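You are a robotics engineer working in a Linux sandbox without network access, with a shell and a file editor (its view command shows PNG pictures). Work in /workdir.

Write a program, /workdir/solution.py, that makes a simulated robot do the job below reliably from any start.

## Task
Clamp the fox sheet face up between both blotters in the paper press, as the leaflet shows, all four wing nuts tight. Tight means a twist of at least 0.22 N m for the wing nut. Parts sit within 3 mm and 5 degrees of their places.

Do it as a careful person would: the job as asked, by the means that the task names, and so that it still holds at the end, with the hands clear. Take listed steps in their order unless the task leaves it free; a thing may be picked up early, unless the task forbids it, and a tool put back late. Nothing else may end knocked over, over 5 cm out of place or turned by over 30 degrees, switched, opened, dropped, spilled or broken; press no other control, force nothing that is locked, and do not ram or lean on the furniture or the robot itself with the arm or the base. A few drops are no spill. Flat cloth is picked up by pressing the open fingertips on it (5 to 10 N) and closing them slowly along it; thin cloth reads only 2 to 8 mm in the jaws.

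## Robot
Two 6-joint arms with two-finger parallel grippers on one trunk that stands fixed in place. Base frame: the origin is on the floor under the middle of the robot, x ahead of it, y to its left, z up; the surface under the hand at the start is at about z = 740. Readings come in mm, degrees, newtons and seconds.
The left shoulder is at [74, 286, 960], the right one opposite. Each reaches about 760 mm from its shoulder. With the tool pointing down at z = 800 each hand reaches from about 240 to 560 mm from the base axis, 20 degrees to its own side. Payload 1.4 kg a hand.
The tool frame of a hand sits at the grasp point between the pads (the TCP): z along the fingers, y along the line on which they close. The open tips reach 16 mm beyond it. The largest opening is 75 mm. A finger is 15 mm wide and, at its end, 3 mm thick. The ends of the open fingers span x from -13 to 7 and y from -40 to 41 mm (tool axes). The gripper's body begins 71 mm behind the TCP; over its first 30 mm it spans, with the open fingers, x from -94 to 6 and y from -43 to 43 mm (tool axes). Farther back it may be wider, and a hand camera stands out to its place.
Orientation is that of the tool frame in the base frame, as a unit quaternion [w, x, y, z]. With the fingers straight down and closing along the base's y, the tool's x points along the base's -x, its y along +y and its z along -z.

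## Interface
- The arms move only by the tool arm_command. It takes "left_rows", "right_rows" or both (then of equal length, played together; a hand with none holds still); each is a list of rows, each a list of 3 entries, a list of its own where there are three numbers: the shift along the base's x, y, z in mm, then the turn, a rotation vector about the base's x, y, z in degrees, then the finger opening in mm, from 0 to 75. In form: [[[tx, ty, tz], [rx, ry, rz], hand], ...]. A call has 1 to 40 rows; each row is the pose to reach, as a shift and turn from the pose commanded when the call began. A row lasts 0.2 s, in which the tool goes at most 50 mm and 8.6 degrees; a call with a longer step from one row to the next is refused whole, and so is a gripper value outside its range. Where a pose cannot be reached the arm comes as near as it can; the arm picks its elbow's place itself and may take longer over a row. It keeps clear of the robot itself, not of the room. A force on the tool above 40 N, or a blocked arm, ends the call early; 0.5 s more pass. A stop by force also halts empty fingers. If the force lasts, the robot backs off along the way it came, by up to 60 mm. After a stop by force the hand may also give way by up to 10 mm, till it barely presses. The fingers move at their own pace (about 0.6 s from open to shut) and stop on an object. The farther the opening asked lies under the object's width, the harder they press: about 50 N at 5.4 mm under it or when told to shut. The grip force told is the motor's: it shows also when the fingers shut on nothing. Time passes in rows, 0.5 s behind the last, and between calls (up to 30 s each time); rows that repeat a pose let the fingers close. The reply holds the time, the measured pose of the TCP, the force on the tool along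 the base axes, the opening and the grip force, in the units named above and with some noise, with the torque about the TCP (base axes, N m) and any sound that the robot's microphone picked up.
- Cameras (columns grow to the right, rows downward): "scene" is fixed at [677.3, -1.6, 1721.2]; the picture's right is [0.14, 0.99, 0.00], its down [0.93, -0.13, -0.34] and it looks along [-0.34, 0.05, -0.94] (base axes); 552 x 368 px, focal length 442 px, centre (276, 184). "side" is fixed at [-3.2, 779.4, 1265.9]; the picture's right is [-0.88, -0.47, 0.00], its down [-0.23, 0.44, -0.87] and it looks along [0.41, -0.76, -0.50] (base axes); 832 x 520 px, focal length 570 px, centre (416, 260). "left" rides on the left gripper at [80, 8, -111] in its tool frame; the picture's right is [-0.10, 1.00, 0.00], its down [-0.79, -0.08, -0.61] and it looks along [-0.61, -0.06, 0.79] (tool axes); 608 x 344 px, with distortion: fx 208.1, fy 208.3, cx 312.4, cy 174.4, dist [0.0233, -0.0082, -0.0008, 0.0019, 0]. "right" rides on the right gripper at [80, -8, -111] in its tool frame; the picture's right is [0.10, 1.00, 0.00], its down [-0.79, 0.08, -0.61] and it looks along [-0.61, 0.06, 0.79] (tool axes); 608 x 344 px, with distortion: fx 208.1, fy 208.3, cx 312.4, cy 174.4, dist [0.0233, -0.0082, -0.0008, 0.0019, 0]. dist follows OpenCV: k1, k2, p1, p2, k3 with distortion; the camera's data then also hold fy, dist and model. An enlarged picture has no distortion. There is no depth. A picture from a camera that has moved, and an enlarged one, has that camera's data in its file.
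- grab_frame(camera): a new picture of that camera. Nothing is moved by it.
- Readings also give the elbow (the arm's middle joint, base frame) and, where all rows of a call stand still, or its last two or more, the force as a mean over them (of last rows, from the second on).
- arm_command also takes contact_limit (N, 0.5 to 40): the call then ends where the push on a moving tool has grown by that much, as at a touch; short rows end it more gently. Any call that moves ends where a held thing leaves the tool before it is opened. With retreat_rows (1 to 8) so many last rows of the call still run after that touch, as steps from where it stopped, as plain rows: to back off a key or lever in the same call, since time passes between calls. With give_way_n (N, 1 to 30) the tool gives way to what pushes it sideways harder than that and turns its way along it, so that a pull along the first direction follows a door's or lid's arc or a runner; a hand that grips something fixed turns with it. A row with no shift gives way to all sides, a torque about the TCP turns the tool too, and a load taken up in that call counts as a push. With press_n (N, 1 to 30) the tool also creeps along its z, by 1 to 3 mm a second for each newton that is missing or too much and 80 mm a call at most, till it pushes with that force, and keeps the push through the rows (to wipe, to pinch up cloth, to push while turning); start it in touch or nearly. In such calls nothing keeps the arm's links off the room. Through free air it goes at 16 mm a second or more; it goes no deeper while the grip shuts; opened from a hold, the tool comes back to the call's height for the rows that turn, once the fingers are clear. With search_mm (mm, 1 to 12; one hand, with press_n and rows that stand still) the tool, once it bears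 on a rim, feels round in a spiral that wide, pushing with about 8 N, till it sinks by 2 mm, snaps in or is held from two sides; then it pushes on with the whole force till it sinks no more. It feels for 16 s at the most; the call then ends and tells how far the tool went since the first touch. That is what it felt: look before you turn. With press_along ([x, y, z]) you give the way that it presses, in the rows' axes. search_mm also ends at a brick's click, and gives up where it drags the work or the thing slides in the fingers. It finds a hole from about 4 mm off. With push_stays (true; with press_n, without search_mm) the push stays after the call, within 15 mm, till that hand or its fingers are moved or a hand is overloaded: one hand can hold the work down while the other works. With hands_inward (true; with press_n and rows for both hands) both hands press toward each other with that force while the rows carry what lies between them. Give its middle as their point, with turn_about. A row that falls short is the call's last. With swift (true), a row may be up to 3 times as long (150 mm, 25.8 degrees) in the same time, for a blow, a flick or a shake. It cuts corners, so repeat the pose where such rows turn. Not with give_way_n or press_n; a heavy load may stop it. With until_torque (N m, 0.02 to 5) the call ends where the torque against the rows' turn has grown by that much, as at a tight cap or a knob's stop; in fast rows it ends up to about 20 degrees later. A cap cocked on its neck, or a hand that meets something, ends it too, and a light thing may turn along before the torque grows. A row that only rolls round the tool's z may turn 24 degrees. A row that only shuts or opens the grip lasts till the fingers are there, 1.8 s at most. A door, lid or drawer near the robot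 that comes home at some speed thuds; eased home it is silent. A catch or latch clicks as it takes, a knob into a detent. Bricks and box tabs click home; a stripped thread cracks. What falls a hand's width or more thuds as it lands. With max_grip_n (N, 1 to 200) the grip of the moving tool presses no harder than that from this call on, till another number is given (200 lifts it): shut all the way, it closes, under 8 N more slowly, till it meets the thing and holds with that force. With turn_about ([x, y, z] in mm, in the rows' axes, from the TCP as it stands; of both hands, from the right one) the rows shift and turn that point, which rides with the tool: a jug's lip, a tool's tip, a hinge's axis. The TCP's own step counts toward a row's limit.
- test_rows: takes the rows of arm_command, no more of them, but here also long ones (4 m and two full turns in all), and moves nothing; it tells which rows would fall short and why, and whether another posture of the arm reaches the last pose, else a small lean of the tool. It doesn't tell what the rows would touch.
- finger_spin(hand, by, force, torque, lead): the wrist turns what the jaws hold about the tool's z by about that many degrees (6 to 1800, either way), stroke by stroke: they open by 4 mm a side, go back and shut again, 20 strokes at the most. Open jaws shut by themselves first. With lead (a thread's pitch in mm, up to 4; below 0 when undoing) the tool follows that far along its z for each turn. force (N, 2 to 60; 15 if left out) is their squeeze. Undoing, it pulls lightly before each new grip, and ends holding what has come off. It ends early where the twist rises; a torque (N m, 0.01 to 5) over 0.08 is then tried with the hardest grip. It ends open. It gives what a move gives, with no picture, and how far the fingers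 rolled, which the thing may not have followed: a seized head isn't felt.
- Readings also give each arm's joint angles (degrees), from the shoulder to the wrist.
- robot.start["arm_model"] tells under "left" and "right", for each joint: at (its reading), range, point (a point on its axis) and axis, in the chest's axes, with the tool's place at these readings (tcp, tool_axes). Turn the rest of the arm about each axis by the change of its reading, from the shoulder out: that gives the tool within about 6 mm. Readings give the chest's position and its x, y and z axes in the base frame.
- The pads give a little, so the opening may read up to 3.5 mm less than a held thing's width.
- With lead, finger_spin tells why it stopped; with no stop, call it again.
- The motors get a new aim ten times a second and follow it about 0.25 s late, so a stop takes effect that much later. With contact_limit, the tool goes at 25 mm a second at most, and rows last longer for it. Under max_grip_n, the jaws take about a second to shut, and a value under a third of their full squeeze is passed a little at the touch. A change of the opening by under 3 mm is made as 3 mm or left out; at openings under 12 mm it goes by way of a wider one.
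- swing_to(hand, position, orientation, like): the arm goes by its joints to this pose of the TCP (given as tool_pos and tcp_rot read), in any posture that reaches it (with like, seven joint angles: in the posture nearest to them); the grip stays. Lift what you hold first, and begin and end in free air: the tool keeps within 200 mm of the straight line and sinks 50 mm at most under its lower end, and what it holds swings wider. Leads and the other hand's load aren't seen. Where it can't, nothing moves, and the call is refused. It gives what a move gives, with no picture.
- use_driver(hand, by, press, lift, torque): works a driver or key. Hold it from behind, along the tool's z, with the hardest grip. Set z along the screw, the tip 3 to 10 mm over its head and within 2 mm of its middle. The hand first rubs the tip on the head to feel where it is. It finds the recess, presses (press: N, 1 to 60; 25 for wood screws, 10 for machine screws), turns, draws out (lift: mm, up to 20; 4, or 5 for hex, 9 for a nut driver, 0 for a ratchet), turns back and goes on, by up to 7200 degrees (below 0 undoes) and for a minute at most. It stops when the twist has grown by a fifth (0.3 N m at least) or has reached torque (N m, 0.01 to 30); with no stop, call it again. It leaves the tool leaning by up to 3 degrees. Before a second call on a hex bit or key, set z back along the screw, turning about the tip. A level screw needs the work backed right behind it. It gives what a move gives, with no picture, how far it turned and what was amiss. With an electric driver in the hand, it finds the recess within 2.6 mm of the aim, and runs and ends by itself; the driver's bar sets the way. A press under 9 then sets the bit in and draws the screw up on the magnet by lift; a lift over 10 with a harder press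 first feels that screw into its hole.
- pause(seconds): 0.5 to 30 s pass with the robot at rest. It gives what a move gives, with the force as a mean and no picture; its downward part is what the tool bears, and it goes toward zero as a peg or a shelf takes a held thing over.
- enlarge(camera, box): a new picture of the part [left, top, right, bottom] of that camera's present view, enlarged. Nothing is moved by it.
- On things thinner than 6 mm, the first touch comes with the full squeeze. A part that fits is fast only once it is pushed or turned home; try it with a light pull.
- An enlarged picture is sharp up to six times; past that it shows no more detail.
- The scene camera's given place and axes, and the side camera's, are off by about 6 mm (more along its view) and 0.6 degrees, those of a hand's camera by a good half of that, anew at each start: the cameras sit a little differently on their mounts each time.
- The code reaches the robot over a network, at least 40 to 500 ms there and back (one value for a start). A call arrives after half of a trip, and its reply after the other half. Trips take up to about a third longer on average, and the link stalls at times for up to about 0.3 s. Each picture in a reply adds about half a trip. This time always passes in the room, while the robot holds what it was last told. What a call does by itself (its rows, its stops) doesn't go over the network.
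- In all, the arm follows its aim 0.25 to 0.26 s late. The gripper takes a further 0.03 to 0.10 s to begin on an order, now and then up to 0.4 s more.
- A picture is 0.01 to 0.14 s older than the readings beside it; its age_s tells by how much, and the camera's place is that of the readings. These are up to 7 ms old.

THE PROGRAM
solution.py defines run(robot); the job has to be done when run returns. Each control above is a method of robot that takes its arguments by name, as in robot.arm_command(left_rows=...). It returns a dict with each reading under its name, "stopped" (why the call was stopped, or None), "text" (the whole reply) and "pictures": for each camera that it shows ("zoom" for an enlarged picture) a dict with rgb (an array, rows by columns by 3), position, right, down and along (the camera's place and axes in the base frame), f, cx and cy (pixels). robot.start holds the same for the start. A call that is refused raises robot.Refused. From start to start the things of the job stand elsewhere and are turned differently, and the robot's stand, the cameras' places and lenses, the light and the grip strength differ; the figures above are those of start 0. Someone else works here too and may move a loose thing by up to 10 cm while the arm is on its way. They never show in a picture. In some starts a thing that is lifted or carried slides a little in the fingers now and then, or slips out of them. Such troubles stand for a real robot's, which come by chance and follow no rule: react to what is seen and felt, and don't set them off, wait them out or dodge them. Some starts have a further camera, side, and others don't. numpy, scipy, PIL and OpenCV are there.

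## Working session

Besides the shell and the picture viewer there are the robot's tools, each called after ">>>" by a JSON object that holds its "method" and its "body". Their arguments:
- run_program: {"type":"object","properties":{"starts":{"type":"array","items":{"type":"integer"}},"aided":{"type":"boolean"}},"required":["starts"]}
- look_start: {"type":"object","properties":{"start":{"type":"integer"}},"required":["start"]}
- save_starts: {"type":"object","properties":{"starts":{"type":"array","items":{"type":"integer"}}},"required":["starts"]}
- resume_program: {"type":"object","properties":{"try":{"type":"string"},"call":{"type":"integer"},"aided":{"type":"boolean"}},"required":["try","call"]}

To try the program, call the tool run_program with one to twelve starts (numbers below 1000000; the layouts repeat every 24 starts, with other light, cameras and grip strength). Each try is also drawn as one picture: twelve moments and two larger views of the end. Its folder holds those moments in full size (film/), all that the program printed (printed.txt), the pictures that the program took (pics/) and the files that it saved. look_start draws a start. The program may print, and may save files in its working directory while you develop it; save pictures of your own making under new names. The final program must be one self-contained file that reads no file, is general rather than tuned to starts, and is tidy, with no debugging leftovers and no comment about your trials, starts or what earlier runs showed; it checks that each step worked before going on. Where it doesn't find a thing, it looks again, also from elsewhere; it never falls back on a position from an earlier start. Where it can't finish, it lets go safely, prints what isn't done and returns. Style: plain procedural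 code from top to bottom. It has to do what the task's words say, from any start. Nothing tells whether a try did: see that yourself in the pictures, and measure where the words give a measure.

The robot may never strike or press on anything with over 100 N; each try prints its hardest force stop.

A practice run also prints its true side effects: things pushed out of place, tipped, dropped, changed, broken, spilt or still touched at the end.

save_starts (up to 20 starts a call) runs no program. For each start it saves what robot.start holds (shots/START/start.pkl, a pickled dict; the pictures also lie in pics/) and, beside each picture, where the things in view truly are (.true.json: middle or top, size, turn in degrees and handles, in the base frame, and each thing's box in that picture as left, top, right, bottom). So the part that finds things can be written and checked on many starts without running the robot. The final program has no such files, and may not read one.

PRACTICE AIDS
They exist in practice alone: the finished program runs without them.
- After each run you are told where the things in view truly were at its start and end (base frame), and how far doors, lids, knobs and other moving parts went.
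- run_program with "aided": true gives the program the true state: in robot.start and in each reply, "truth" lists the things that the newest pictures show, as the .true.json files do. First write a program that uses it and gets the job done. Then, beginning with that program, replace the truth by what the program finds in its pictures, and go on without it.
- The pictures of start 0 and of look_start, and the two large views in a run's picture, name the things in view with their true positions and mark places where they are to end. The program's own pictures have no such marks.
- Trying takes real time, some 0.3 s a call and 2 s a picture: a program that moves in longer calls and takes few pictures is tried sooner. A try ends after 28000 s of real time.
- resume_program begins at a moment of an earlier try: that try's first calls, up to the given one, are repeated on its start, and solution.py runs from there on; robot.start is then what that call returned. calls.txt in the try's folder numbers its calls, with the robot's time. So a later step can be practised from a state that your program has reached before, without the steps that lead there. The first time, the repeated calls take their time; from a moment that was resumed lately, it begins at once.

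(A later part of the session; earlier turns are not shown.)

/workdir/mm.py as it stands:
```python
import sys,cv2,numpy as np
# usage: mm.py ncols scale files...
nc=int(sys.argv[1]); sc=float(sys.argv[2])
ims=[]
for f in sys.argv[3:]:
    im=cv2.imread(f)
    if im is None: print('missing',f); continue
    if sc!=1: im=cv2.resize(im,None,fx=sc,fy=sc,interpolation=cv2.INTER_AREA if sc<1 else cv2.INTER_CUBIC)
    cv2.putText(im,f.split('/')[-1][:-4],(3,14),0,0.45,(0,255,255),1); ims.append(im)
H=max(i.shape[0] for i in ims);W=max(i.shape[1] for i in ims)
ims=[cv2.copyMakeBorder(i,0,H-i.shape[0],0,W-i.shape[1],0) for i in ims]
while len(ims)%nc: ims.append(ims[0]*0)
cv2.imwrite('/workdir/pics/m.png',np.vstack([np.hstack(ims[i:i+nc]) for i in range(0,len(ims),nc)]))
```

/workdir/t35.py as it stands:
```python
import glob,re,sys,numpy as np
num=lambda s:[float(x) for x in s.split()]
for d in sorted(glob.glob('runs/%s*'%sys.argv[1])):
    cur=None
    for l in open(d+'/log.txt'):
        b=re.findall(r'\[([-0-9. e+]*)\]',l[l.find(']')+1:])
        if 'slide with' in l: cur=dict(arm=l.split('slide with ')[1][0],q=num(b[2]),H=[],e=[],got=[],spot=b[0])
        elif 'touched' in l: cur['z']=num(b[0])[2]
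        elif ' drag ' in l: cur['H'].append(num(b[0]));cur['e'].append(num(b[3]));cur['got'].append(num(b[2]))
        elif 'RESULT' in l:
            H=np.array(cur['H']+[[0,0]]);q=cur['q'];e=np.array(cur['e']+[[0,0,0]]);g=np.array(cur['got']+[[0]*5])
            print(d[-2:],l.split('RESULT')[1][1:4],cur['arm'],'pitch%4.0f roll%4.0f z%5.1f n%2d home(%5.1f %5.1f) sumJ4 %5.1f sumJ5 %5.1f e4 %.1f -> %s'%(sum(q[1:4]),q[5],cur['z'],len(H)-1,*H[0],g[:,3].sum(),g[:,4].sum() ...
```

>>> {"method": "run_program", "body": {"starts": [61,67,50,58,55,69], "aided": true}}

```text
start 61: the program ran to its end; ended at 613 s after 517 calls; force stops 0; side effects: none; picture: runs/049_start61/film.png
truly, at the start (base frame, mm): press base middle [458.0, 100.0, 776.0], turned -90.0 degrees; blotter middle [483.0, -158.0, 815.0], turned 90.0 degrees; fox sheet middle [483.0, -111.0, 805.0], turned -90.0 degrees; blotter middle [483.0, -208.0, 815.0], turned 90.0 degrees; press plate middle [473.0, 355.0, 767.0], turned -90.0 degrees; spacer washer middle [306.0, 54.0, 752.0], turned -90.0 degrees; spacer washer middle [275.0, 499.0, 749.0], turned -2.0 degrees; spacer washer middle [285.0, 427.0, 752.0], turned -39.0 degrees; spacer washer middle [474.0, 229.0, 752.0], turned 137.0 degrees; wing nut middle [337.0, -82.0, 756.0], turned 178.0 degrees; wing nut middle [343.0, -129.0, 756.0], turned -36.0 degrees; wing nut middle [326.0, -184.0, 758.0], turned -170.0 degrees; wing nut middle [326.0, -246.0, 758.0], turned -155.0 degrees; press drawing board middle [438.0, 100.0, 744.0], turned -90.0 degrees; sheet holder middle [483.0, -160.0, 762.0], turned -90.0 degrees; leaflet middle [730.0, 183.0, 873.0], turned -92.0 degrees
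truly, at the end (base frame, mm): press base middle [458.0, 100.0, 776.0], turned -90.0 degrees; blotter middle [458.0, 101.0, 771.0], turned -92.0 degrees; fox sheet middle [458.0, 102.0, 772.0], turned -93.0 degrees; blotter middle [458.0, 100.0, 774.0], turned -92.0 degrees; press plate middle [473.0, 355.0, 767.0], turned -90.0 degrees; spacer washer middle [306.0, 54.0, 752.0], turned -90.0 degrees; spacer washer middle [274.0, 498.0, 749.0], turned -4.0 degrees; spacer washer middle [285.0, 427.0, 752.0], turned -39.0 degrees; spacer washer middle [474.0, 229.0, 752.0], turned 137.0 degrees; wing nut middle [339.0, -82.0, 756.0], turned 178.0 degrees; wing nut middle [346.0, -130.0, 756.0], turned -35.0 degrees; wing nut middle [326.0, -184.0, 758.0], turned -170.0 degrees; wing nut middle [326.0, -246.0, 758.0], turned -155.0 degrees; folded shirt middle [403.0, -645.0, 771.0], turned -89.0 degrees; folded shirt middle [413.0, -641.0, 750.0], turned -91.0 degrees

start 67: the program ran to its end; ended at 551 s after 470 calls; force stops 0; side effects: none; picture: runs/049_start67/film.png
truly, at the start (base frame, mm): press base middle [458.0, 50.0, 776.0], turned -90.0 degrees; blotter middle [483.0, -208.0, 815.0], turned 90.0 degrees; fox sheet middle [483.0, -161.0, 805.0], turned -90.0 degrees; blotter middle [483.0, -258.0, 815.0], turned 90.0 degrees; press plate middle [519.0, 295.0, 767.0], turned 2.0 degrees; spacer washer middle [386.0, 428.0, 752.0], turned 63.0 degrees; spacer washer middle [303.0, 426.0, 752.0], turned 31.0 degrees; spacer washer middle [341.0, 184.0, 752.0], turned -142.0 degrees; spacer washer middle [275.0, 193.0, 750.0], turned 136.0 degrees; wing nut middle [326.0, -110.0, 758.0], turned 160.0 degrees; wing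 nut middle [326.0, -172.0, 758.0], turned 175.0 degrees; wing nut middle [326.0, -234.0, 758.0], turned -170.0 degrees; wing nut middle [312.0, -315.0, 756.0], turned -179.0 degrees; sheet holder middle [483.0, -210.0, 762.0], turned -90.0 degrees; press drawing board middle [438.0, 50.0, 744.0], turned -90.0 degrees
truly, at the end (base frame, mm): press base middle [458.0, 50.0, 776.0], turned -90.0 degrees; blotter middle [457.0, 50.0, 771.0], turned -90.0 degrees; fox sheet middle [456.0, 52.0, 772.0], turned -92.0 degrees; blotter middle [459.0, 50.0, 774.0], turned -91.0 degrees; press plate middle [519.0, 295.0, 767.0], turned 2.0 degrees; spacer washer middle [386.0, 428.0, 752.0], turned 63.0 degrees; spacer washer middle [303.0, 426.0, 752.0], turned 31.0 degrees; spacer washer middle [341.0, 184.0, 752.0], turned -142.0 degrees; spacer washer middle [274.0, 193.0, 750.0], turned 139.0 degrees; wing nut middle [326.0, -110.0, 758.0], turned 160.0 degrees; wing nut middle [326.0, -172.0, 758.0], turned 175.0 degrees; wing nut middle [326.0, -234.0, 758.0], turned -170.0 degrees; wing nut middle [314.0, -315.0, 756.0], turned -179.0 degrees; folded shirt middle [403.0, -695.0, 771.0], turned -89.0 degrees; folded shirt middle [413.0, -691.0, 750.0], turned -91.0 degrees

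start 50: the program ran to its end; ended at 726 s after 503 calls; force stops 0; side effects: none; picture: runs/049_start50/film.png
truly, at the start (base frame, mm): press base middle [508.0, 200.0, 776.0], turned -90.0 degrees; blotter middle [533.0, -58.0, 815.0], turned 90.0 degrees; fox sheet middle [533.0, -11.0, 805.0], turned -90.0 degrees; blotter middle [533.0, -108.0, 815.0], turned 90.0 degrees; press plate middle [539.0, 542.0, 767.0], turned 0.0 degrees; spacer washer middle [341.0, 211.0, 752.0], turned 87.0 degrees; spacer washer middle [355.0, 321.0, 752.0], turned -81.0 degrees; spacer washer middle [375.0, 427.0, 752.0], turned 71.0 degrees; spacer washer middle [332.0, 544.0, 752.0], turned -70.0 degrees; wing nut middle [377.0, 20.0, 756.0], turned 148.0 degrees; wing nut middle [376.0, -22.0, 758.0], turned 175.0 degrees; wing nut middle [369.0, -100.0, 756.0], turned 14.0 degrees; wing nut middle [376.0, -146.0, 758.0], turned -155.0 degrees; press drawing board middle [488.0, 200.0, 744.0], turned -90.0 degrees; sheet holder middle [533.0, -60.0, 762.0], turned -90.0 degrees
truly, at the end (base frame, mm): press base middle [508.0, 200.0, 776.0], turned -90.0 degrees; blotter middle [509.0, 200.0, 771.0], turned -90.0 degrees; fox sheet middle [507.0, 201.0, 772.0], turned -92.0 degrees; blotter middle [507.0, 201.0, 774.0], turned -91.0 degrees; press plate middle [539.0, 542.0, 767.0], turned 0.0 degrees; spacer washer middle [341.0, 211.0, 752.0], turned 87.0 degrees; spacer washer middle [355.0, 321.0, 752.0], turned -81.0 degrees; spacer washer middle [375.0, 427.0, 752.0], turned 71.0 degrees; spacer washer middle [332.0, 544.0, 752.0], turned -70.0 degrees; wing nut middle [379.0, 19.0, 756.0], turned 148.0 degrees; wing nut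 middle [376.0, -22.0, 758.0], turned 175.0 degrees; wing nut middle [372.0, -100.0, 756.0], turned 14.0 degrees; wing nut middle [376.0, -146.0, 758.0], turned -155.0 degrees; folded shirt middle [453.0, -545.0, 771.0], turned -89.0 degrees

start 58: the program ran to its end; ended at 601 s after 481 calls; force stops 0; side effects: none; picture: runs/049_start58/film.png
truly, at the start (base frame, mm): press base middle [558.0, 200.0, 776.0], turned -90.0 degrees; blotter middle [583.0, -58.0, 815.0], turned 90.0 degrees; fox sheet middle [583.0, -11.0, 805.0], turned -90.0 degrees; blotter middle [583.0, -108.0, 815.0], turned 90.0 degrees; press plate middle [507.0, 597.0, 767.0], turned -2.0 degrees; spacer washer middle [435.0, 426.0, 752.0], turned 26.0 degrees; spacer washer middle [407.0, 242.0, 752.0], turned 39.0 degrees; spacer washer middle [372.0, 381.0, 749.0], turned -172.0 degrees; spacer washer middle [372.0, 491.0, 749.0], turned 144.0 degrees; wing nut middle [425.0, 49.0, 756.0], turned -112.0 degrees; wing nut middle [426.0, -22.0, 758.0], turned 175.0 degrees; wing nut middle [426.0, -84.0, 758.0], turned -170.0 degrees; wing nut middle [426.0, -146.0, 758.0], turned -155.0 degrees; folded shirt middle [503.0, -544.0, 771.0], turned -89.0 degrees; folded shirt middle [513.0, -540.0, 750.0], turned -91.0 degrees; press drawing board middle [538.0, 200.0, 744.0], turned -90.0 degrees
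truly, at the end (base frame, mm): press base middle [558.0, 200.0, 776.0], turned -90.0 degrees; blotter middle [558.0, 199.0, 771.0], turned -89.0 degrees; fox sheet middle [559.0, 202.0, 772.0], turned -90.0 degrees; blotter middle [558.0, 200.0, 774.0], turned -89.0 degrees; press plate middle [507.0, 598.0, 767.0], turned -2.0 degrees; spacer washer middle [435.0, 426.0, 752.0], turned 26.0 degrees; spacer washer middle [407.0, 242.0, 752.0], turned 39.0 degrees; spacer washer middle [372.0, 381.0, 749.0], turned -171.0 degrees; spacer washer middle [371.0, 491.0, 749.0], turned 145.0 degrees; wing nut middle [425.0, 51.0, 756.0], turned -112.0 degrees; wing nut middle [426.0, -22.0, 758.0], turned 175.0 degrees; wing nut middle [426.0, -84.0, 758.0], turned -170.0 degrees; wing nut middle [426.0, -146.0, 758.0], turned -155.0 degrees

start 55: the program ran to its end; ended at 601 s after 483 calls; force stops 0; side effects: none; picture: runs/049_start55/film.png
truly, at the start (base frame, mm): press base middle [508.0, 100.0, 776.0], turned -90.0 degrees; blotter middle [533.0, -158.0, 815.0], turned 90.0 degrees; fox sheet middle [533.0, -111.0, 805.0], turned -90.0 degrees; blotter middle [533.0, -208.0, 815.0], turned 90.0 degrees; press plate middle [523.0, 355.0, 767.0], turned -90.0 degrees; spacer washer middle [374.0, 312.0, 752.0], turned 1.0 degrees; spacer washer middle [324.0, 112.0, 750.0], turned 152.0 degrees; spacer washer middle [345.0, 413.0, 752.0], turned -150.0 degrees; spacer washer middle [440.0, 502.0, 749.0], turned 115.0 degrees; wing nut middle [376.0, -60.0, 758.0], turned 160.0 degrees; wing nut middle [376.0, -122.0, 758.0], turned 175.0 degrees; wing nut middle [365.0, -194.0, 756.0], turned -120.0 degrees; wing nut middle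 [364.0, -241.0, 756.0], turned -21.0 degrees; sheet holder middle [533.0, -160.0, 762.0], turned -90.0 degrees; press drawing board middle [488.0, 100.0, 744.0], turned -90.0 degrees
truly, at the end (base frame, mm): press base middle [508.0, 100.0, 776.0], turned -90.0 degrees; blotter middle [509.0, 100.0, 771.0], turned -91.0 degrees; fox sheet middle [511.0, 100.0, 772.0], turned -93.0 degrees; blotter middle [508.0, 99.0, 774.0], turned -92.0 degrees; press plate middle [523.0, 355.0, 767.0], turned -90.0 degrees; spacer washer middle [374.0, 312.0, 752.0], turned 1.0 degrees; spacer washer middle [324.0, 112.0, 750.0], turned 152.0 degrees; spacer washer middle [345.0, 413.0, 752.0], turned -150.0 degrees; spacer washer middle [440.0, 503.0, 748.0], turned 115.0 degrees; wing nut middle [376.0, -60.0, 758.0], turned 160.0 degrees; wing nut middle [376.0, -122.0, 758.0], turned 175.0 degrees; wing nut middle [366.0, -192.0, 756.0], turned -120.0 degrees; wing nut middle [367.0, -241.0, 756.0], turned -21.0 degrees

start 69: the program ran to its end; ended at 816 s after 468 calls; force stops 0; side effects: none; picture: runs/049_start69/film.png
truly, at the start (base frame, mm): press base middle [558.0, 50.0, 776.0], turned -90.0 degrees; blotter middle [583.0, -208.0, 815.0], turned 90.0 degrees; fox sheet middle [583.0, -161.0, 805.0], turned -90.0 degrees; blotter middle [583.0, -258.0, 815.0], turned 90.0 degrees; press plate middle [540.0, 258.0, 767.0], turned 92.0 degrees; spacer washer middle [469.0, 450.0, 750.0], turned -118.0 degrees; spacer washer middle [396.0, 437.0, 752.0], turned 159.0 degrees; spacer washer middle [397.0, 74.0, 752.0], turned 99.0 degrees; spacer washer middle [530.0, 449.0, 750.0], turned -57.0 degrees; wing nut middle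 [426.0, -110.0, 758.0], turned 160.0 degrees; wing nut middle [425.0, -189.0, 756.0], turned 91.0 degrees; wing nut middle [426.0, -234.0, 758.0], turned -170.0 degrees; wing nut middle [426.0, -296.0, 758.0], turned -155.0 degrees; sheet holder middle [583.0, -210.0, 762.0], turned -90.0 degrees; press drawing board middle [538.0, 50.0, 744.0], turned -90.0 degrees
truly, at the end (base frame, mm): press base middle [558.0, 50.0, 776.0], turned -90.0 degrees; blotter middle [557.0, 51.0, 771.0], turned -90.0 degrees; fox sheet middle [557.0, 50.0, 772.0], turned -91.0 degrees; blotter middle [558.0, 51.0, 774.0], turned -91.0 degrees; press plate middle [540.0, 258.0, 767.0], turned 92.0 degrees; spacer washer middle [469.0, 451.0, 749.0], turned -117.0 degrees; spacer washer middle [396.0, 437.0, 752.0], turned 159.0 degrees; spacer washer middle [397.0, 74.0, 752.0], turned 99.0 degrees; spacer washer middle [530.0, 450.0, 749.0], turned -62.0 degrees; wing nut middle [426.0, -110.0, 758.0], turned 160.0 degrees; wing nut middle [425.0, -191.0, 756.0], turned 91.0 degrees; wing nut middle [426.0, -234.0, 758.0], turned -170.0 degrees; wing nut middle [426.0, -296.0, 758.0], turned -155.0 degrees
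```

```bash
cd /workdir; python3 t35.py 049 | cut -c1-140; grep -h "TROUBLE" runs/049*/log.txt | head; grep -h "TRUE" runs/049_start55/log.txt | cut -c1-220;  grep -h "TRUE" runs/049_start67/log.txt | cut -c1-220
```

```text
50 0 1 r pitch -45 roll-101 z -3.3 n16 home( -0.8   6.7) sumJ4 -10.8 sumJ5  22.6 e4 4.5 -> [ 3.7 -3.5 -0.3]
50 0 1 r pitch -52 roll -80 z -5.3 n16 home(  1.3  -3.9) sumJ4   0.6 sumJ5  -6.4 e4 3.4 -> [ 0.3  0.7 -0.2]
50 0 1 r pitch -52 roll -80 z -4.7 n 7 home( -3.5   0.8) sumJ4   2.3 sumJ5   0.6 e4 4.5 -> [ 0.7  0.1 -0.3]
50 1 1 r pitch -52 roll -61 z -3.7 n16 home(  7.0  -4.6) sumJ4  -3.2 sumJ5  -7.8 e4 4.0 -> [-1.4  1.8 -1.2]
50 1 1 l pitch -49 roll -57 z  2.1 n16 home( -7.3  -3.9) sumJ4  11.0 sumJ5  -3.2 e4 5.8 -> [ 0.3  0.8 -1.4]
50 1 1 r pitch -52 roll -61 z -4.8 n16 home( -1.0  -3.4) sumJ4   3.8 sumJ5  -7.1 e4 5.1 -> [-1.   1.4 -1.6]
50 2 1 r pitch -52 roll -61 z -3.2 n 8 home( -8.5   2.4) sumJ4   3.4 sumJ5   1.1 e4 3.3 -> [-0.1 -0.8 -0.8]
50 2 1 r pitch -45 roll  93 z -1.3 n11 home(  6.3  -4.2) sumJ4  -2.6 sumJ5  -3.4 e4 1.4 -> [-0.2 -0.1 -1.1]
50 2 1 r pitch -52 roll -80 z -4.2 n16 home( -1.6  -2.4) sumJ4   2.4 sumJ5  -2.4 e4 3.5 -> [-0.6  0.4 -1.4]
55 0 1 r pitch -49 roll -59 z  1.4 n 3 home( -2.2   7.9) sumJ4   1.3 sumJ5   4.1 e4 3.4 -> [ 7.2 -3.5 -1.1]
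55 0 1 l pitch -45 roll  73 z  5.1 n14 home(  2.7   3.0) sumJ4   0.3 sumJ5   4.7 e4 3.3 -> [-0.  -0.4 -1. ]
55 0 1 l pitch -44 roll  53 z  6.5 n14 home( -2.4  -1.7) sumJ4   5.2 sumJ5  -2.3 e4 5.5 -> [ 0.6  0.  -1. ]
55 1 1 r pitch -49 roll -78 z -0.1 n16 home( -2.3 -10.4) sumJ4   5.5 sumJ5 -20.0 e4 5.1 -> [-2.   3.9 -3.1]
55 1 1 r pitch -49 roll -78 z -0.3 n16 home(  3.8  -1.2) sumJ4  -2.7 sumJ5  -0.8 e4 4.2 -> [ 0.4  0.5 -3.1]
55 1 1 r pitch -49 roll -59 z  0.5 n16 home(  1.6   3.5) sumJ4  -7.0 sumJ5  15.2 e4 4.1 -> [ 3.2 -0.3 -2.9]
55 2 1 r pitch -49 roll  74 z  1.1 n16 home( -1.1 -11.0) sumJ4  -5.7 sumJ5 -15.0 e4 2.6 -> [-0.3  2.2 -3. ]
55 2 1 r pitch -56 roll -78 z -0.0 n 4 home(  4.9   2.4) sumJ4  -3.6 sumJ5   1.3 e4 1.7 -> [ 0.8 -0.3 -2.5]
55 2 1 r pitch -49 roll -78 z  1.4 n16 home( -2.9   3.2) sumJ4  -0.2 sumJ5   6.1 e4 3.6 -> [-0.1 -0.8 -2.3]
58 0 1 r pitch -54 roll -75 z -0.1 n16 home( -2.8  -9.5) sumJ4   6.6 sumJ5 -20.4 e4 6.4 -> [-2.7  4.   0.3]
58 0 1 r pitch -54 roll  79 z  2.9 n16 home( -3.0   4.2) sumJ4   8.2 sumJ5  10.2 e4 6.5 -> [ 2.  -0.8  0.3]
58 0 1 r pitch -54 roll -75 z -0.1 n 9 home(  2.1   1.4) sumJ4  -3.4 sumJ5   2.7 e4 2.2 -> [ 0.3 -0.4  0.4]
58 1 1 r pitch -54 roll  79 z  2.9 n16 home( -3.0   6.0) sumJ4   4.3 sumJ5  14.5 e4 6.8 -> [ 3.2 -1.6  0.3]
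58 1 1 r pitch -54 roll -74 z  0.5 n 9 home(  7.2  -0.2) sumJ4  -5.5 sumJ5   0.1 e4 1.7 -> [-0.4  0.3  0.4]
58 1 1 r pitch -54 roll -75 z  0.1 n16 home( -2.3  -2.4) sumJ4   2.5 sumJ5  -3.3 e4 4.4 -> [0.6 1.2 0.3]
58 2 1 r pitch -54 roll -74 z -0.2 n 5 home( -6.4  -1.7) sumJ4   4.4 sumJ5  -0.6 e4 3.3 -> [-0.7  0.2  0.7]
58 2 1 l pitch -46 roll  77 z 10.9 n 9 home( -1.1   9.8) sumJ4   3.5 sumJ5   6.5 e4 3.4 -> [0.6 1.2 1. ]
58 2 1 r pitch -54 roll -75 z -0.4 n15 home( -1.6  -3.6) sumJ4   5.2 sumJ5  -4.4 e4 3.3 -> [ 0.4 -0.2  0.9]
61 0 1 r pitch -43 roll -97 z -2.2 n16 home(  2.0   6.1) sumJ4  -8.2 sumJ5  17.9 e4 3.8 -> [ 2.  -1.6 -1.2]
61 0 1 r pitch -50 roll  74 z -2.1 n16 home(  0.3  -5.3) sumJ4  -9.1 sumJ5 -18.7 e4 3.9 -> [-2.2  3.  -1.3]
61 0 1 r pitch -50 roll  74 z -1.7 n16 home(  2.0  -3.5) sumJ4  -3.9 sumJ5  -7.1 e4 3.1 -> [-0.6  0.6 -1.3]
61 1 1 l pitch -51 roll  74 z  3.3 n 4 home( -1.9   5.2) sumJ4   2.5 sumJ5   2.3 e4 2.0 -> [ 0.2  0.5 -2.2]
61 1 1 r pitch -57 roll -77 z -3.9 n16 home(  4.6  -5.7) sumJ4   0.8 sumJ5 -10.5 e4 4.8 -> [-0.8  2.9 -2.2]
61 1 1 r pitch -43 roll -97 z -3.0 n16 home( -3.1  -4.7) sumJ4   3.1 sumJ5  -7.6 e4 3.4 -> [-0.   1.2 -2.4]
61 2 1 l pitch -44 roll -96 z  3.7 n12 home(  7.4   9.3) sumJ4  -8.9 sumJ5   5.3 e4 4.6 -> [ 0.3  0.2 -1.1]
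61 2 1 r pitch -50 roll -98 z -3.0 n16 home( -6.2  -4.5) sumJ4   4.9 sumJ5  -2.9 e4 3.5 -> [ 0.   0.9 -2.1]
61 2 1 r pitch -50 roll  74 z -0.8 n16 home( -2.6   2.0) sumJ4   3.0 sumJ5   2.6 e4 4.6 -> [ 0.4  0.2 -2.1]
67 0 1 r pitch -35 roll -99 z -0.6 n16 home( -4.4   7.4) sumJ4   0.9 sumJ5  13.0 e4 3.0 -> [ 1.6 -1.7 -0.3]
67 0 1 r pitch -42 roll-100 z -0.9 n 8 home(  3.0  -2.5) sumJ4  -0.7 sumJ5  -1.4 e4 1.3 -> [ 0.1  0.2 -0.4]
67 0 1 r pitch -42 roll -78 z -1.2 n16 home(  2.8  -0.3) sumJ4  -0.7 sumJ5   0.0 e4 3.1 -> [-0.5  0.4 -0.3]
67 1 1 r pitch -35 roll-100 z -1.0 n14 home(  7.2  -8.3) sumJ4  -2.0 sumJ5  -3.4 e4 1.3 -> [ 1.3  1.4 -2.2]
67 1 1 r pitch -35 roll-100 z -0.1 n16 home( -6.5   9.7) sumJ4   2.0 sumJ5   5.8 e4 2.1 -> [ 0.3 -0.1 -1.8]
67 1 1 r pitch -49 roll -60 z -0.6 n16 home(  0.8  -2.7) sumJ4   1.3 sumJ5  -6.5 e4 4.3 -> [-1.8  1.9 -1.8]
67 2 1 r pitch -56 roll -60 z  0.0 n11 home(  5.6   5.3) sumJ4  -4.6 sumJ5   3.4 e4 1.9 -> [-0.3  0.1 -0.8]
67 2 1 r pitch -49 roll -60 z -0.2 n 2 home( -6.1  -0.9) sumJ4   3.7 sumJ5  -0.6 e4 3.2 -> [-0.   0.1 -0.9]
67 2 1 r pitch -56 roll -79 z -0.3 n10 home( -0.7  -3.0) sumJ4   0.9 sumJ5  -1.4 e4 1.8 -> [ 1.6 -0.2 -1. ]
69 0 1 r pitch -56 roll -54 z -1.7 n 4 home( -6.8  -6.4) sumJ4   8.0 sumJ5  -3.3 e4 4.5 -> [ 1.9  8.7 -0.5]
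69 0 1 r pitch -49 roll -53 z -1.4 n 8 home( -2.9  -0.9) sumJ4   6.9 sumJ5  -1.2 e4 5.2 -> [ 1.3  1.7 -0.5]
69 0 1 r pitch -42 roll -93 z -0.2 n16 home(  1.0  -1.3) sumJ4   0.6 sumJ5  -2.1 e4 1.6 -> [-0.9  0.3 -0.6]
69 1 1 r pitch -42 roll -72 z -0.9 n16 home( -4.5   7.2) sumJ4  -0.3 sumJ5   8.3 e4 1.9 -> [ 0.4 -0.4 -0.2]
69 1 1 r pitch -42 roll -93 z -0.9 n 7 home(  7.1  -7.9) sumJ4  -2.1 sumJ5  -3.2 e4 0.9 -> [ 0.3  0.  -0.4]
69 1 1 r pitch -35 roll -93 z -0.8 n16 home( -1.6   2.8) sumJ4   0.3 sumJ5   2.2 e4 2.7 -> [-0.7  0.  -0.4]
69 2 1 r pitch -49 roll -53 z -1.1 n 7 home(-10.6  -1.7) sumJ4   5.5 sumJ5  -0.4 e4 4.1 -> [ 0.7 -0.4 -1.3]
69 2 1 r pitch -49 roll -94 z -0.3 n16 home(  9.9  -3.0) sumJ4  -6.3 sumJ5  -2.7 e4 3.3 -> [-0.4  1.1 -1.2]
69 2 1 l pitch -49 roll  48 z  2.3 n16 home( -1.6  -2.5) sumJ4   1.2 sumJ5  -6.2 e4 6.0 -> [ 0.6  1.2 -1.2]
[115 #92] TRUE [508.0, 100.0] -90.00 [('otter', [-1.0, -1.0, -5.0], -1.0, 0)]
[152 #110] TRUE [508.0, 100.0] -90.00 [('otter', [-1.0, -1.0, -5.0], -1.0, 0)]
[195 #150] TRUE [508.0, 100.0] -90.00 [('otter', [3.0, 0.0, -5.0], -1.0, 0)]
[241 #190] TRUE [508.0, 100.0] -90.00 [('otter', [0.0, 0.0, -5.0], -1.0, 0)]
[277 #216] TRUE [508.0, 100.0] -90.00 [('otter', [0.0, 0.0, -5.0], -1.0, 0), ('sheet', [-3.0, 2.0, -4.0], -3.0, 0)]
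[329 #261] TRUE [508.0, 100.0] -90.00 [('otter', [1.0, 0.0, -5.0], -1.0, 0), ('sheet', [-1.0, -4.0, -4.0], -3.0, 0)]
[377 #306] TRUE [508.0, 100.0] -90.00 [('otter', [1.0, 0.0, -5.0], -1.0, 0), ('sheet', [2.0, -2.0, -4.0], -3.0, 0)]
[431 #351] TRUE [508.0, 100.0] -90.00 [('otter', [1.0, 0.0, -5.0], -1.0, 0), ('sheet', [3.0, 0.0, -4.0], -3.0, 0)]
[465 #375] TRUE [508.0, 100.0] -90.00 [('otter', [1.0, 0.0, -5.0], -1.0, 0), ('otter', [-4.0, 2.0, -2.0], -2.0, 0), ('sheet', [3.0, 0.0, -4.0], -3.0, 0)]
[516 #419] TRUE [508.0, 100.0] -90.00 [('otter', [1.0, 0.0, -5.0], -1.0, 0), ('otter', [1.0, -5.0, -2.0], -3.0, 0), ('sheet', [3.0, 0.0, -4.0], -3.0, 0)]
[548 #439] TRUE [508.0, 100.0] -90.00 [('otter', [1.0, 0.0, -5.0], -1.0, 0), ('otter', [4.0, -1.0, -2.0], -3.0, 0), ('sheet', [3.0, 0.0, -4.0], -3.0, 0)]
[600 #483] TRUE [508.0, 100.0] -90.00 [('otter', [1.0, 0.0, -5.0], -1.0, 0), ('otter', [0.0, -1.0, -2.0], -2.0, 0), ('sheet', [3.0, 0.0, -4.0], -3.0, 0)]
[111 #89] TRUE [458.0, 50.0] -90.00 [('otter', [0.0, -2.0, -5.0], -1.0, 0)]
[161 #134] TRUE [458.0, 50.0] -90.00 [('otter', [-6.0, -2.0, -5.0], 0.0, 0)]
[198 #163] TRUE [458.0, 50.0] -90.00 [('otter', [-3.0, -2.0, -5.0], 0.0, 0)]
[241 #208] TRUE [458.0, 50.0] -90.00 [('otter', [-1.0, 0.0, -5.0], 0.0, 0)]
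[273 #231] TRUE [458.0, 50.0] -90.00 [('otter', [-1.0, 0.0, -5.0], 0.0, 0), ('sheet', [-3.0, 1.0, -4.0], -2.0, 0)]
[317 #272] TRUE [458.0, 50.0] -90.00 [('otter', [-1.0, 0.0, -5.0], 0.0, 0), ('sheet', [9.0, -1.0, -4.0], -2.0, 0)]
[367 #317] TRUE [458.0, 50.0] -90.00 [('otter', [-1.0, 0.0, -5.0], 0.0, 0), ('sheet', [-2.0, 2.0, -4.0], -2.0, 0)]
[413 #362] TRUE [458.0, 50.0] -90.00 [('otter', [-1.0, 0.0, -5.0], 0.0, 0), ('sheet', [-2.0, 2.0, -4.0], -2.0, 0)]
[444 #385] TRUE [458.0, 50.0] -90.00 [('otter', [-1.0, 0.0, -5.0], 0.0, 0), ('otter', [2.0, 0.0, -2.0], -1.0, 0), ('sheet', [-2.0, 2.0, -4.0], -2.0, 0)]
[483 #420] TRUE [458.0, 50.0] -90.00 [('otter', [-1.0, 0.0, -5.0], 0.0, 0), ('otter', [3.0, 7.0, -2.0], -1.0, 0), ('sheet', [-2.0, 2.0, -4.0], -2.0, 0)]
[513 #437] TRUE [458.0, 50.0] -90.00 [('otter', [-1.0, 0.0, -5.0], 0.0, 0), ('otter', [-1.0, 3.0, -2.0], -1.0, 0), ('sheet', [-2.0, 2.0, -4.0], -2.0, 0)]
[550 #470] TRUE [458.0, 50.0] -90.00 [('otter', [-1.0, 0.0, -5.0], 0.0, 0), ('otter', [1.0, 0.0, -2.0], -1.0, 0), ('sheet', [-2.0, 2.0, -4.0], -2.0, 0)]
```

```bash
cd /workdir && grep -v "_laid\|>>" runs/049_start58/log.txt | grep -A19 "slide with" | head -64 | cut -c1-200; grep -v "_laid\|>>" runs/049_start69/log.txt | grep -A7 "slide with" | head -9 | cut -c1-200
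```

```text
[108 #94] slide with right [ 25. -34.] 1.17 [ 0.59  0.54 -0.6 ] [ 37.61  76.52 -44.33 -86.43   2.7  -74.64] [1.07 2.96 0.33]
[112 #95] regain right False [ 0.27  0.74 -1.25  0.35  0.08  0.06]
[125 #100] touched [ 0.79  0.43 -0.11  0.08 -0.65  0.27] [ 0.11  0.1   0.26 -0.75  0.01  0.44]
[127 #103]   drag [-2.75 -9.52] want [-0.47  1.39 -1.57] got [-0.02 -0.39  0.1   1.09 -0.81] e [ 0.17  3.81 -1.32] slip [-1.73 -2.37] 3.00
[129 #105]   drag [-2.73 -9.53] want [-0.45  1.31 -1.56] got [ 0.08 -0.18 -0.24  1.19 -0.9 ] e [ 0.48  4.66 -1.82] slip [-1.29 -2.14] 4.00
[132 #107]   drag [-2.61 -9.42] want [-0.42  1.22 -1.56] got [ 0.22 -0.45  0.21  1.1  -1.4 ] e [ 1.16  5.69 -1.83] slip [-1.1  -1.07] 5.00
[134 #109]   drag [-1.83 -8.98] want [-0.34  0.98 -1.56] got [ 0.26 -0.38  0.12  1.11 -1.21] e [ 1.72  6.44 -2.21] slip [-0.24  0.41] 5.00
[136 #111]   drag [-0.08 -8.04] want [-0.2   0.47 -1.57] got [ 0.21 -0.04 -0.11  0.4  -0.9 ] e [ 1.54  6.62 -2.68] slip [-0.22 -0.12] 5.00
[137 #113]   drag [-0.2  -7.94] want [-0.2   0.47 -1.56] got [ 0.36 -0.25  0.12  0.5  -1.51] e [ 1.67  6.52 -2.42] slip [-0.26 -0.04] 5.00
[138 #115]   drag [ 0.1 -7.6] want [-0.15  0.34 -1.55] got [ 0.26 -0.3   0.39 -0.   -1.19] e [ 1.79  6.88 -2.69] slip [ 0.   -0.21] 5.00
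[139 #117]   drag [ 0.46 -7.19] want [-0.1   0.18 -1.54] got [ 0.27 -0.24  0.27  0.09 -1.11] e [ 1.86  6.65 -2.91] slip [0.14 0.23] 5.00
[141 #119]   drag [ 0.92 -6.66] want [-0.04 -0.02 -1.52] got [ 0.35  0.02 -0.18  0.41 -1.39] e [ 2.51  6.14 -2.81] slip [-0.35  0.27] 5.00
[142 #121]   drag [ 0.68 -6.25] want [-0.05  0.02 -1.52] got [ 0.34 -0.03 -0.13  0.28 -1.32] e [ 2.56  6.29 -2.89] slip [ 0.06 -0.06] 5.00
[144 #123]   drag [ 0.57 -6.15] want [-0.04  0.02 -1.51] got [ 0.36  0.03 -0.19  0.3  -1.39] e [ 2.5   6.28 -2.86] slip [0.07 0.05] 5.00
[145 #125]   drag [ 0.55 -5.94] want [-0.03 -0.02 -1.45] got [ 0.34  0.02 -0.17  0.22 -1.41] e [ 2.53  6.31 -2.78] slip [-0.13 -0.22] 5.00
[146 #127]   drag [ 0.32 -5.74] want [-0.03  0.03 -1.4 ] got [ 0.41 -0.04 -0.02  0.09 -1.6 ] e [ 2.58  6.48 -2.49] slip [ 0.03 -0.1 ] 5.00
[147 #129]   drag [ 0.21 -5.64] want [-0.02  0.03 -1.38] got [ 0.36  0.02 -0.06  0.03 -1.39] e [ 2.53  6.54 -2.47] slip [-0.05  0.02] 5.00
[148 #131]   drag [-0.02 -5.45] want [-0.03  0.08 -1.33] got [ 0.45 -0.   -0.06  0.05 -1.71] e [ 2.54  6.56 -2.02] slip [0.08 0.03] 5.00
[150 #133]   drag [-0.13 -5.35] want [-0.03  0.08 -1.3 ] got [ 0.3  -0.06  0.24 -0.28 -1.2 ] e [ 2.61  6.89 -2.18] slip [-0.06 -0.12] 5.00
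[150 #133] slid [ 2.02 -2.04  0.24] 7.44
--
[165 #139] slide with right [-50.  17.] 0.85 [ 0.52  0.6  -0.6 ] [ 54.39  70.38 -31.43 -93.16  -5.18  79.42] [ 2.58 -2.05  0.27]
[168 #140] regain right False [ 0.04  0.63 -1.13  0.34  0.18 -0.05]
[182 #145] touched [ 0.36  3.01  2.86  1.05 -0.61  0.21] [ 0.23 -0.06  0.43 -1.44  0.19 -0.02]
[184 #148]   drag [-2.98  4.17] want [-0.58  1.78  1.13] got [-0.03 -0.31 -0.08  1.11  0.69] e [-0.04  4.19  1.23] slip [-1.22  2.  ] 3.00
[186 #150]   drag [-2.96  4.19] want [-0.55  1.71  1.12] got [-0.22 -0.5  -0.01  1.59  1.2 ] e [0.54 4.69 1.15] slip [-2.02  3.66] 4.00
[188 #152]   drag [-2.84  4.3 ] want [-0.51  1.57  1.14] got [-0.08 -0.34  0.04  1.23  0.99] e [0.92 5.93 1.48] slip [-1.4   2.32] 5.00
[191 #154]   drag [-2.25  4.07] want [-0.41  1.24  1.06] got [-0.11 -0.13 -0.22  1.2   0.8 ] e [1.24 6.66 1.82] slip [-0.13  0.49] 5.00
[192 #156]   drag [-0.88  3.52] want [-0.22  0.61  0.9 ] got [-0.21 -0.13 -0.24  0.66  0.82] e [1.26 6.55 1.77] slip [ 0.28 -0.2 ] 5.00
[193 #158]   drag [-0.68  3.29] want [-0.18  0.5   0.83] got [-0.01 -0.08 -0.04  0.35  0.28] e [1.19 6.74 2.26] slip [0.08 0.47] 5.00
[194 #160]   drag [-0.27  3.04] want [-0.12  0.32  0.77] got [-0.19 -0.15  0.16  0.16  1.02] e [1.26 6.75 1.78] slip [0.01 0.77] 5.00
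[195 #162]   drag [0.03 2.91] want [-0.08  0.17  0.72] got [-0.21 -0.03  0.01  0.19  0.61] e [1.2  6.59 1.94] slip [-0.05 -0.64] 5.00
[198 #164]   drag [0.24 2.89] want [-0.05  0.09  0.72] got [-0.18  0.02 -0.38  0.86  0.91] e [2.44 5.84 1.68] slip [-0.22  0.43] 5.00
[199 #166]   drag [0.43 2.66] want [-0.02 -0.01  0.65] got [-0.1  -0.   -0.09  0.21  0.4 ] e [2.49 6.37 1.97] slip [ 0.08 -0.02] 5.00
[200 #168]   drag [0.53 2.54] want [-0.01 -0.06  0.62] got [-0.02 -0.05  0.06  0.03  0.19] e [2.55 6.5  2.28] slip [-0.27  0.34] 5.00
[201 #170]   drag [0.42 2.45] want [-0.01 -0.02  0.6 ] got [-0.06 -0.02  0.01  0.01  0.31] e [2.51 6.55 2.4 ] slip [0.19 0.17] 5.00
[202 #172]   drag [0.42 2.45] want [-0.01 -0.03  0.6 ] got [ 0.    0.01 -0.01 -0.01  0.  ] e [2.49 6.57 2.86] slip [-0.06 -0.08] 5.00
[203 #174]   drag [0.3  2.35] want [-0.02  0.01  0.58] got [-0.18 -0.04 -0.    0.01  0.7 ] e [2.52 6.6  2.5 ] slip [0.03 0.2 ] 5.00
[204 #176]   drag [0.09 2.37] want [-0.04  0.08  0.58] got [-0.14  0.02 -0.15  0.33  0.59] e [2.45 6.35 2.51] slip [0.04 0.11] 5.00
[205 #178]   drag [0.19 2.26] want [-0.03  0.04  0.55] got [-0.16 -0.02 -0.11  0.3   0.71] e [2.5  6.33 2.33] slip [-0.14  0.2 ] 5.00
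[205 #178] slid [-0.92 -3.05  0.36] 11.29
--
[221 #184] slide with right [  0. -34.] 0.30 [ 0.58  0.55 -0.6 ] [ 38.55  69.33 -29.22 -94.32   2.86 -74.51] [-0.57 -2.42  0.27]
[225 #185] regain right False [ 0.3   1.18 -1.22  0.41 -0.02 -0.05]
[238 #190] touched [ 0.51  0.58 -0.12 -0.06 -0.86  0.3 ] [-0.08  0.06  0.35 -0.86 -0.16  0.62]
[240 #193]   drag [2.06 1.4 ] want [ 0.33 -1.05  0.4 ] got [ 0.11  0.09  0.06 -0.22 -0.  ] e [1.87 1.11 0.5 ] slip [ 0.05 -0.02] 2.00
[241 #195]   drag [2.06 1.4 ] want [ 0.33 -1.06  0.4 ] got [-0.08  0.12  0.03 -0.38  0.51] e [1.98 1.27 0.23] slip [0.22 1.57] 2.00
[242 #197]   drag [2.06 1.4 ] want [ 0.34 -1.08  0.4 ] got [ 0.06  0.04 -0.02 -0.21 -0.  ] e [2.2  1.08 0.67] slip [ 0.62 -0.03] 2.00
[244 #199]   drag [2.07 1.39] want [ 0.34 -1.08  0.4 ] got [-0.11  0.34 -0.08 -0.79  0.7 ] e [2.08 1.66 0.21] slip [0.55 1.89] 3.00
[246 #201]   drag [1.65 1.16] want [ 0.28 -0.9   0.34] got [-0.15  0.28  0.21 -1.1   0.52] e [ 2.61  3.24 -0.03] slip [-0.35 -0.6 ] 3.00
[247 #203]   drag [0.57 0.8 ] want [ 0.12 -0.37  0.22] got [-0.07  0.07  0.03 -0.19  0.3 ] e [ 2.66  2.87 -0.04] slip [-0.14 -0.05] 3.00
[248 #205]   drag [0.46 0.69] want [ 0.1  -0.31  0.19] got [ 0.    0.03 -0.03 -0.01  0.01] e [2.72 2.75 0.16] slip [0.09 0.02] 3.00
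[249 #207]   drag [0.46 0.69] want [ 0.1  -0.31  0.19] got [-0.15  0.16  0.   -0.4   0.68] e [ 2.63  3.14 -0.4 ] slip [0.07 0.37] 3.00
[250 #209]   drag [0.46 0.69] want [ 0.1  -0.32  0.19] got [-0.01  0.01  0.03 -0.08  0.  ] e [ 2.75  2.81 -0.03] slip [-0.05 -0.25] 3.00
[250 #209] slid [ 0.13 -0.67  0.36] 3.09
[257 #212] regain right False [-0.15 -1.65 -3.87 -0.32  0.47 -0.23]
[264 #214] rough [ 0.75 -0.74 -0.  ]
[264 #214] RESULT 0 1 [ 0.3  -0.44  0.42]
[264 #215] TRUE [558.0, 200.0] -90.00 [('otter', [0.0, 0.0, -5.0], 0.0, 0)]
[265 #216] regain right False [ 0.09  1.04 -1.12  0.33  0.06 -0.07]
[271 #218] 077_sheet [ 0.97 -0.37 -0.01  0.32 -0.03 -0.69] 0.89
[276 #222] gap 0.20 0.60
--
[298 #239] slide with right [-50.  17.] 0.53 [ 0.52  0.61 -0.6 ] [ 54.68  69.68 -30.1  -93.79  -5.2   79.41] [-1.45 -1.7   0.18]
[152 #89] slide with right [  0. -34.] 1.14 [ 0.66  0.44 -0.6 ] [  27.38   49.07   10.27 -115.73    6.65  -53.74] [-0.69  1.64 -0.51]
[159 #90] regain right False [ 0.74  0.61 -1.02  0.3   0.03  0.02]
[172 #95] touched [-0.84 -0.17 -1.74  0.08 -0.79  0.22] [-0.03  0.16  0.86 -1.56 -0.07  0.34]
[176 #98]   drag [-6.85 -6.4 ] want [-0.81  2.24 -1.21] got [ 0.   -0.61 -0.    1.7  -0.6 ] e [-0.07  4.14 -1.21] slip [-2.95 -1.52] 3.00
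[179 #100]   drag [-6.82 -6.42] want [-0.77  2.13 -1.2 ] got [-0.   -0.66 -0.06  2.17 -0.9 ] e [ 0.34  4.55 -1.43] slip [-3.71 -2.36] 4.00
[182 #102]   drag [-6.6  -6.39] want [-0.71  1.99 -1.21] got [ 0.03 -0.32 -0.34  1.83 -0.48] e [ 0.43  5.69 -2.19] slip [-2.53 -1.22] 5.00
[185 #104]   drag [-6.56 -6.43] want [-0.68  1.91 -1.21] got [ 0.05 -0.82  0.08  2.29 -1.32] e [ 1.16  6.05 -1.94] slip [-4.76 -3.63] 5.00
[185 #104] slid [-0.99  1.34 -0.51] 16.46
--
```

```bash
cd /workdir && grep -A12 "slide with" runs/049_start69/log.txt | head -14 | cut -c1-150; ls runs/049_start69/dbg | sed -n 25,45p | tr '\n' ' '; ls runs/049_start69; ls runs/049_start69/pics | head -5
```

```text
[152 #89] slide with right [  0. -34.] 1.14 [ 0.66  0.44 -0.6 ] [  27.38   49.07   10.27 -115.73    6.65  -53.74] [-0.69  1.64 -0.51]
[159 #90] regain right False [ 0.74  0.61 -1.02  0.3   0.03  0.02]
[172 #95] touched [-0.84 -0.17 -1.74  0.08 -0.79  0.22] [-0.03  0.16  0.86 -1.56 -0.07  0.34]
[172 #96] 031_laid 0 [-0.69  1.64 -0.51] 0.93 107
[176 #98] 032_laid 0 [-0.69  1.64 -0.51] 0.93 107
[176 #98]   drag [-6.85 -6.4 ] want [-0.81  2.24 -1.21] got [ 0.   -0.61 -0.    1.7  -0.6 ] e [-0.07  4.14 -1.21] slip [-2.95 -1.52] 3.00
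[179 #100] 033_laid 0 [-0.84  1.49 -0.51] 0.93 109
[179 #100]   drag [-6.82 -6.42] want [-0.77  2.13 -1.2 ] got [-0.   -0.66 -0.06  2.17 -0.9 ] e [ 0.34  4.55 -1.43] slip [-3.71 -2.36] 4.00
[182 #102] 034_laid 0 [-0.84  1.49 -0.51] 0.93 109
[182 #102]   drag [-6.6  -6.39] want [-0.71  1.99 -1.21] got [ 0.03 -0.32 -0.34  1.83 -0.48] e [ 0.43  5.69 -2.19] slip [-2.53 -1.22] 5.00
[185 #104] 035_laid 0 [-0.99  1.34 -0.51] 0.93 110
[185 #104]   drag [-6.56 -6.43] want [-0.68  1.91 -1.21] got [ 0.05 -0.82  0.08  2.29 -1.32] e [ 1.16  6.05 -1.94] slip [-4.76 -3.63] 5.00
[185 #104] slid [-0.99  1.34 -0.51] 16.46
--
013_small.jpg 013_small.pkl 014_small.jpg 014_small.pkl 015_small.jpg 015_small.pkl 016_cal.jpg 016_cal.pkl 017_cal.jpg 017_cal.pkl 018_cal.jpg 018_cal.pkl 019_cal.jpg 019_cal.pkl 020_cal.jpg 020_cal.pkl 021_cal.jpg 021_cal.pkl 022_cal.jpg 022_cal.pkl 023_cal.jpg calls.txt
dbg
film
film.png
log.txt
moves.pkl
pics
printed.txt
solution.py
state_cal.pkl
000_left.json
000_left.png
000_right.json
000_right.png
000_scene.json
```

```bash
cd /workdir && python3 mm.py 2 1.0 runs/049_start69/dbg/031_laid.jpg runs/049_start69/dbg/035_laid.jpg runs/049_start58/dbg/03[0]_laid.jpg runs/049_start58/dbg/044_laid.jpg
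```

```text
(no output)
```

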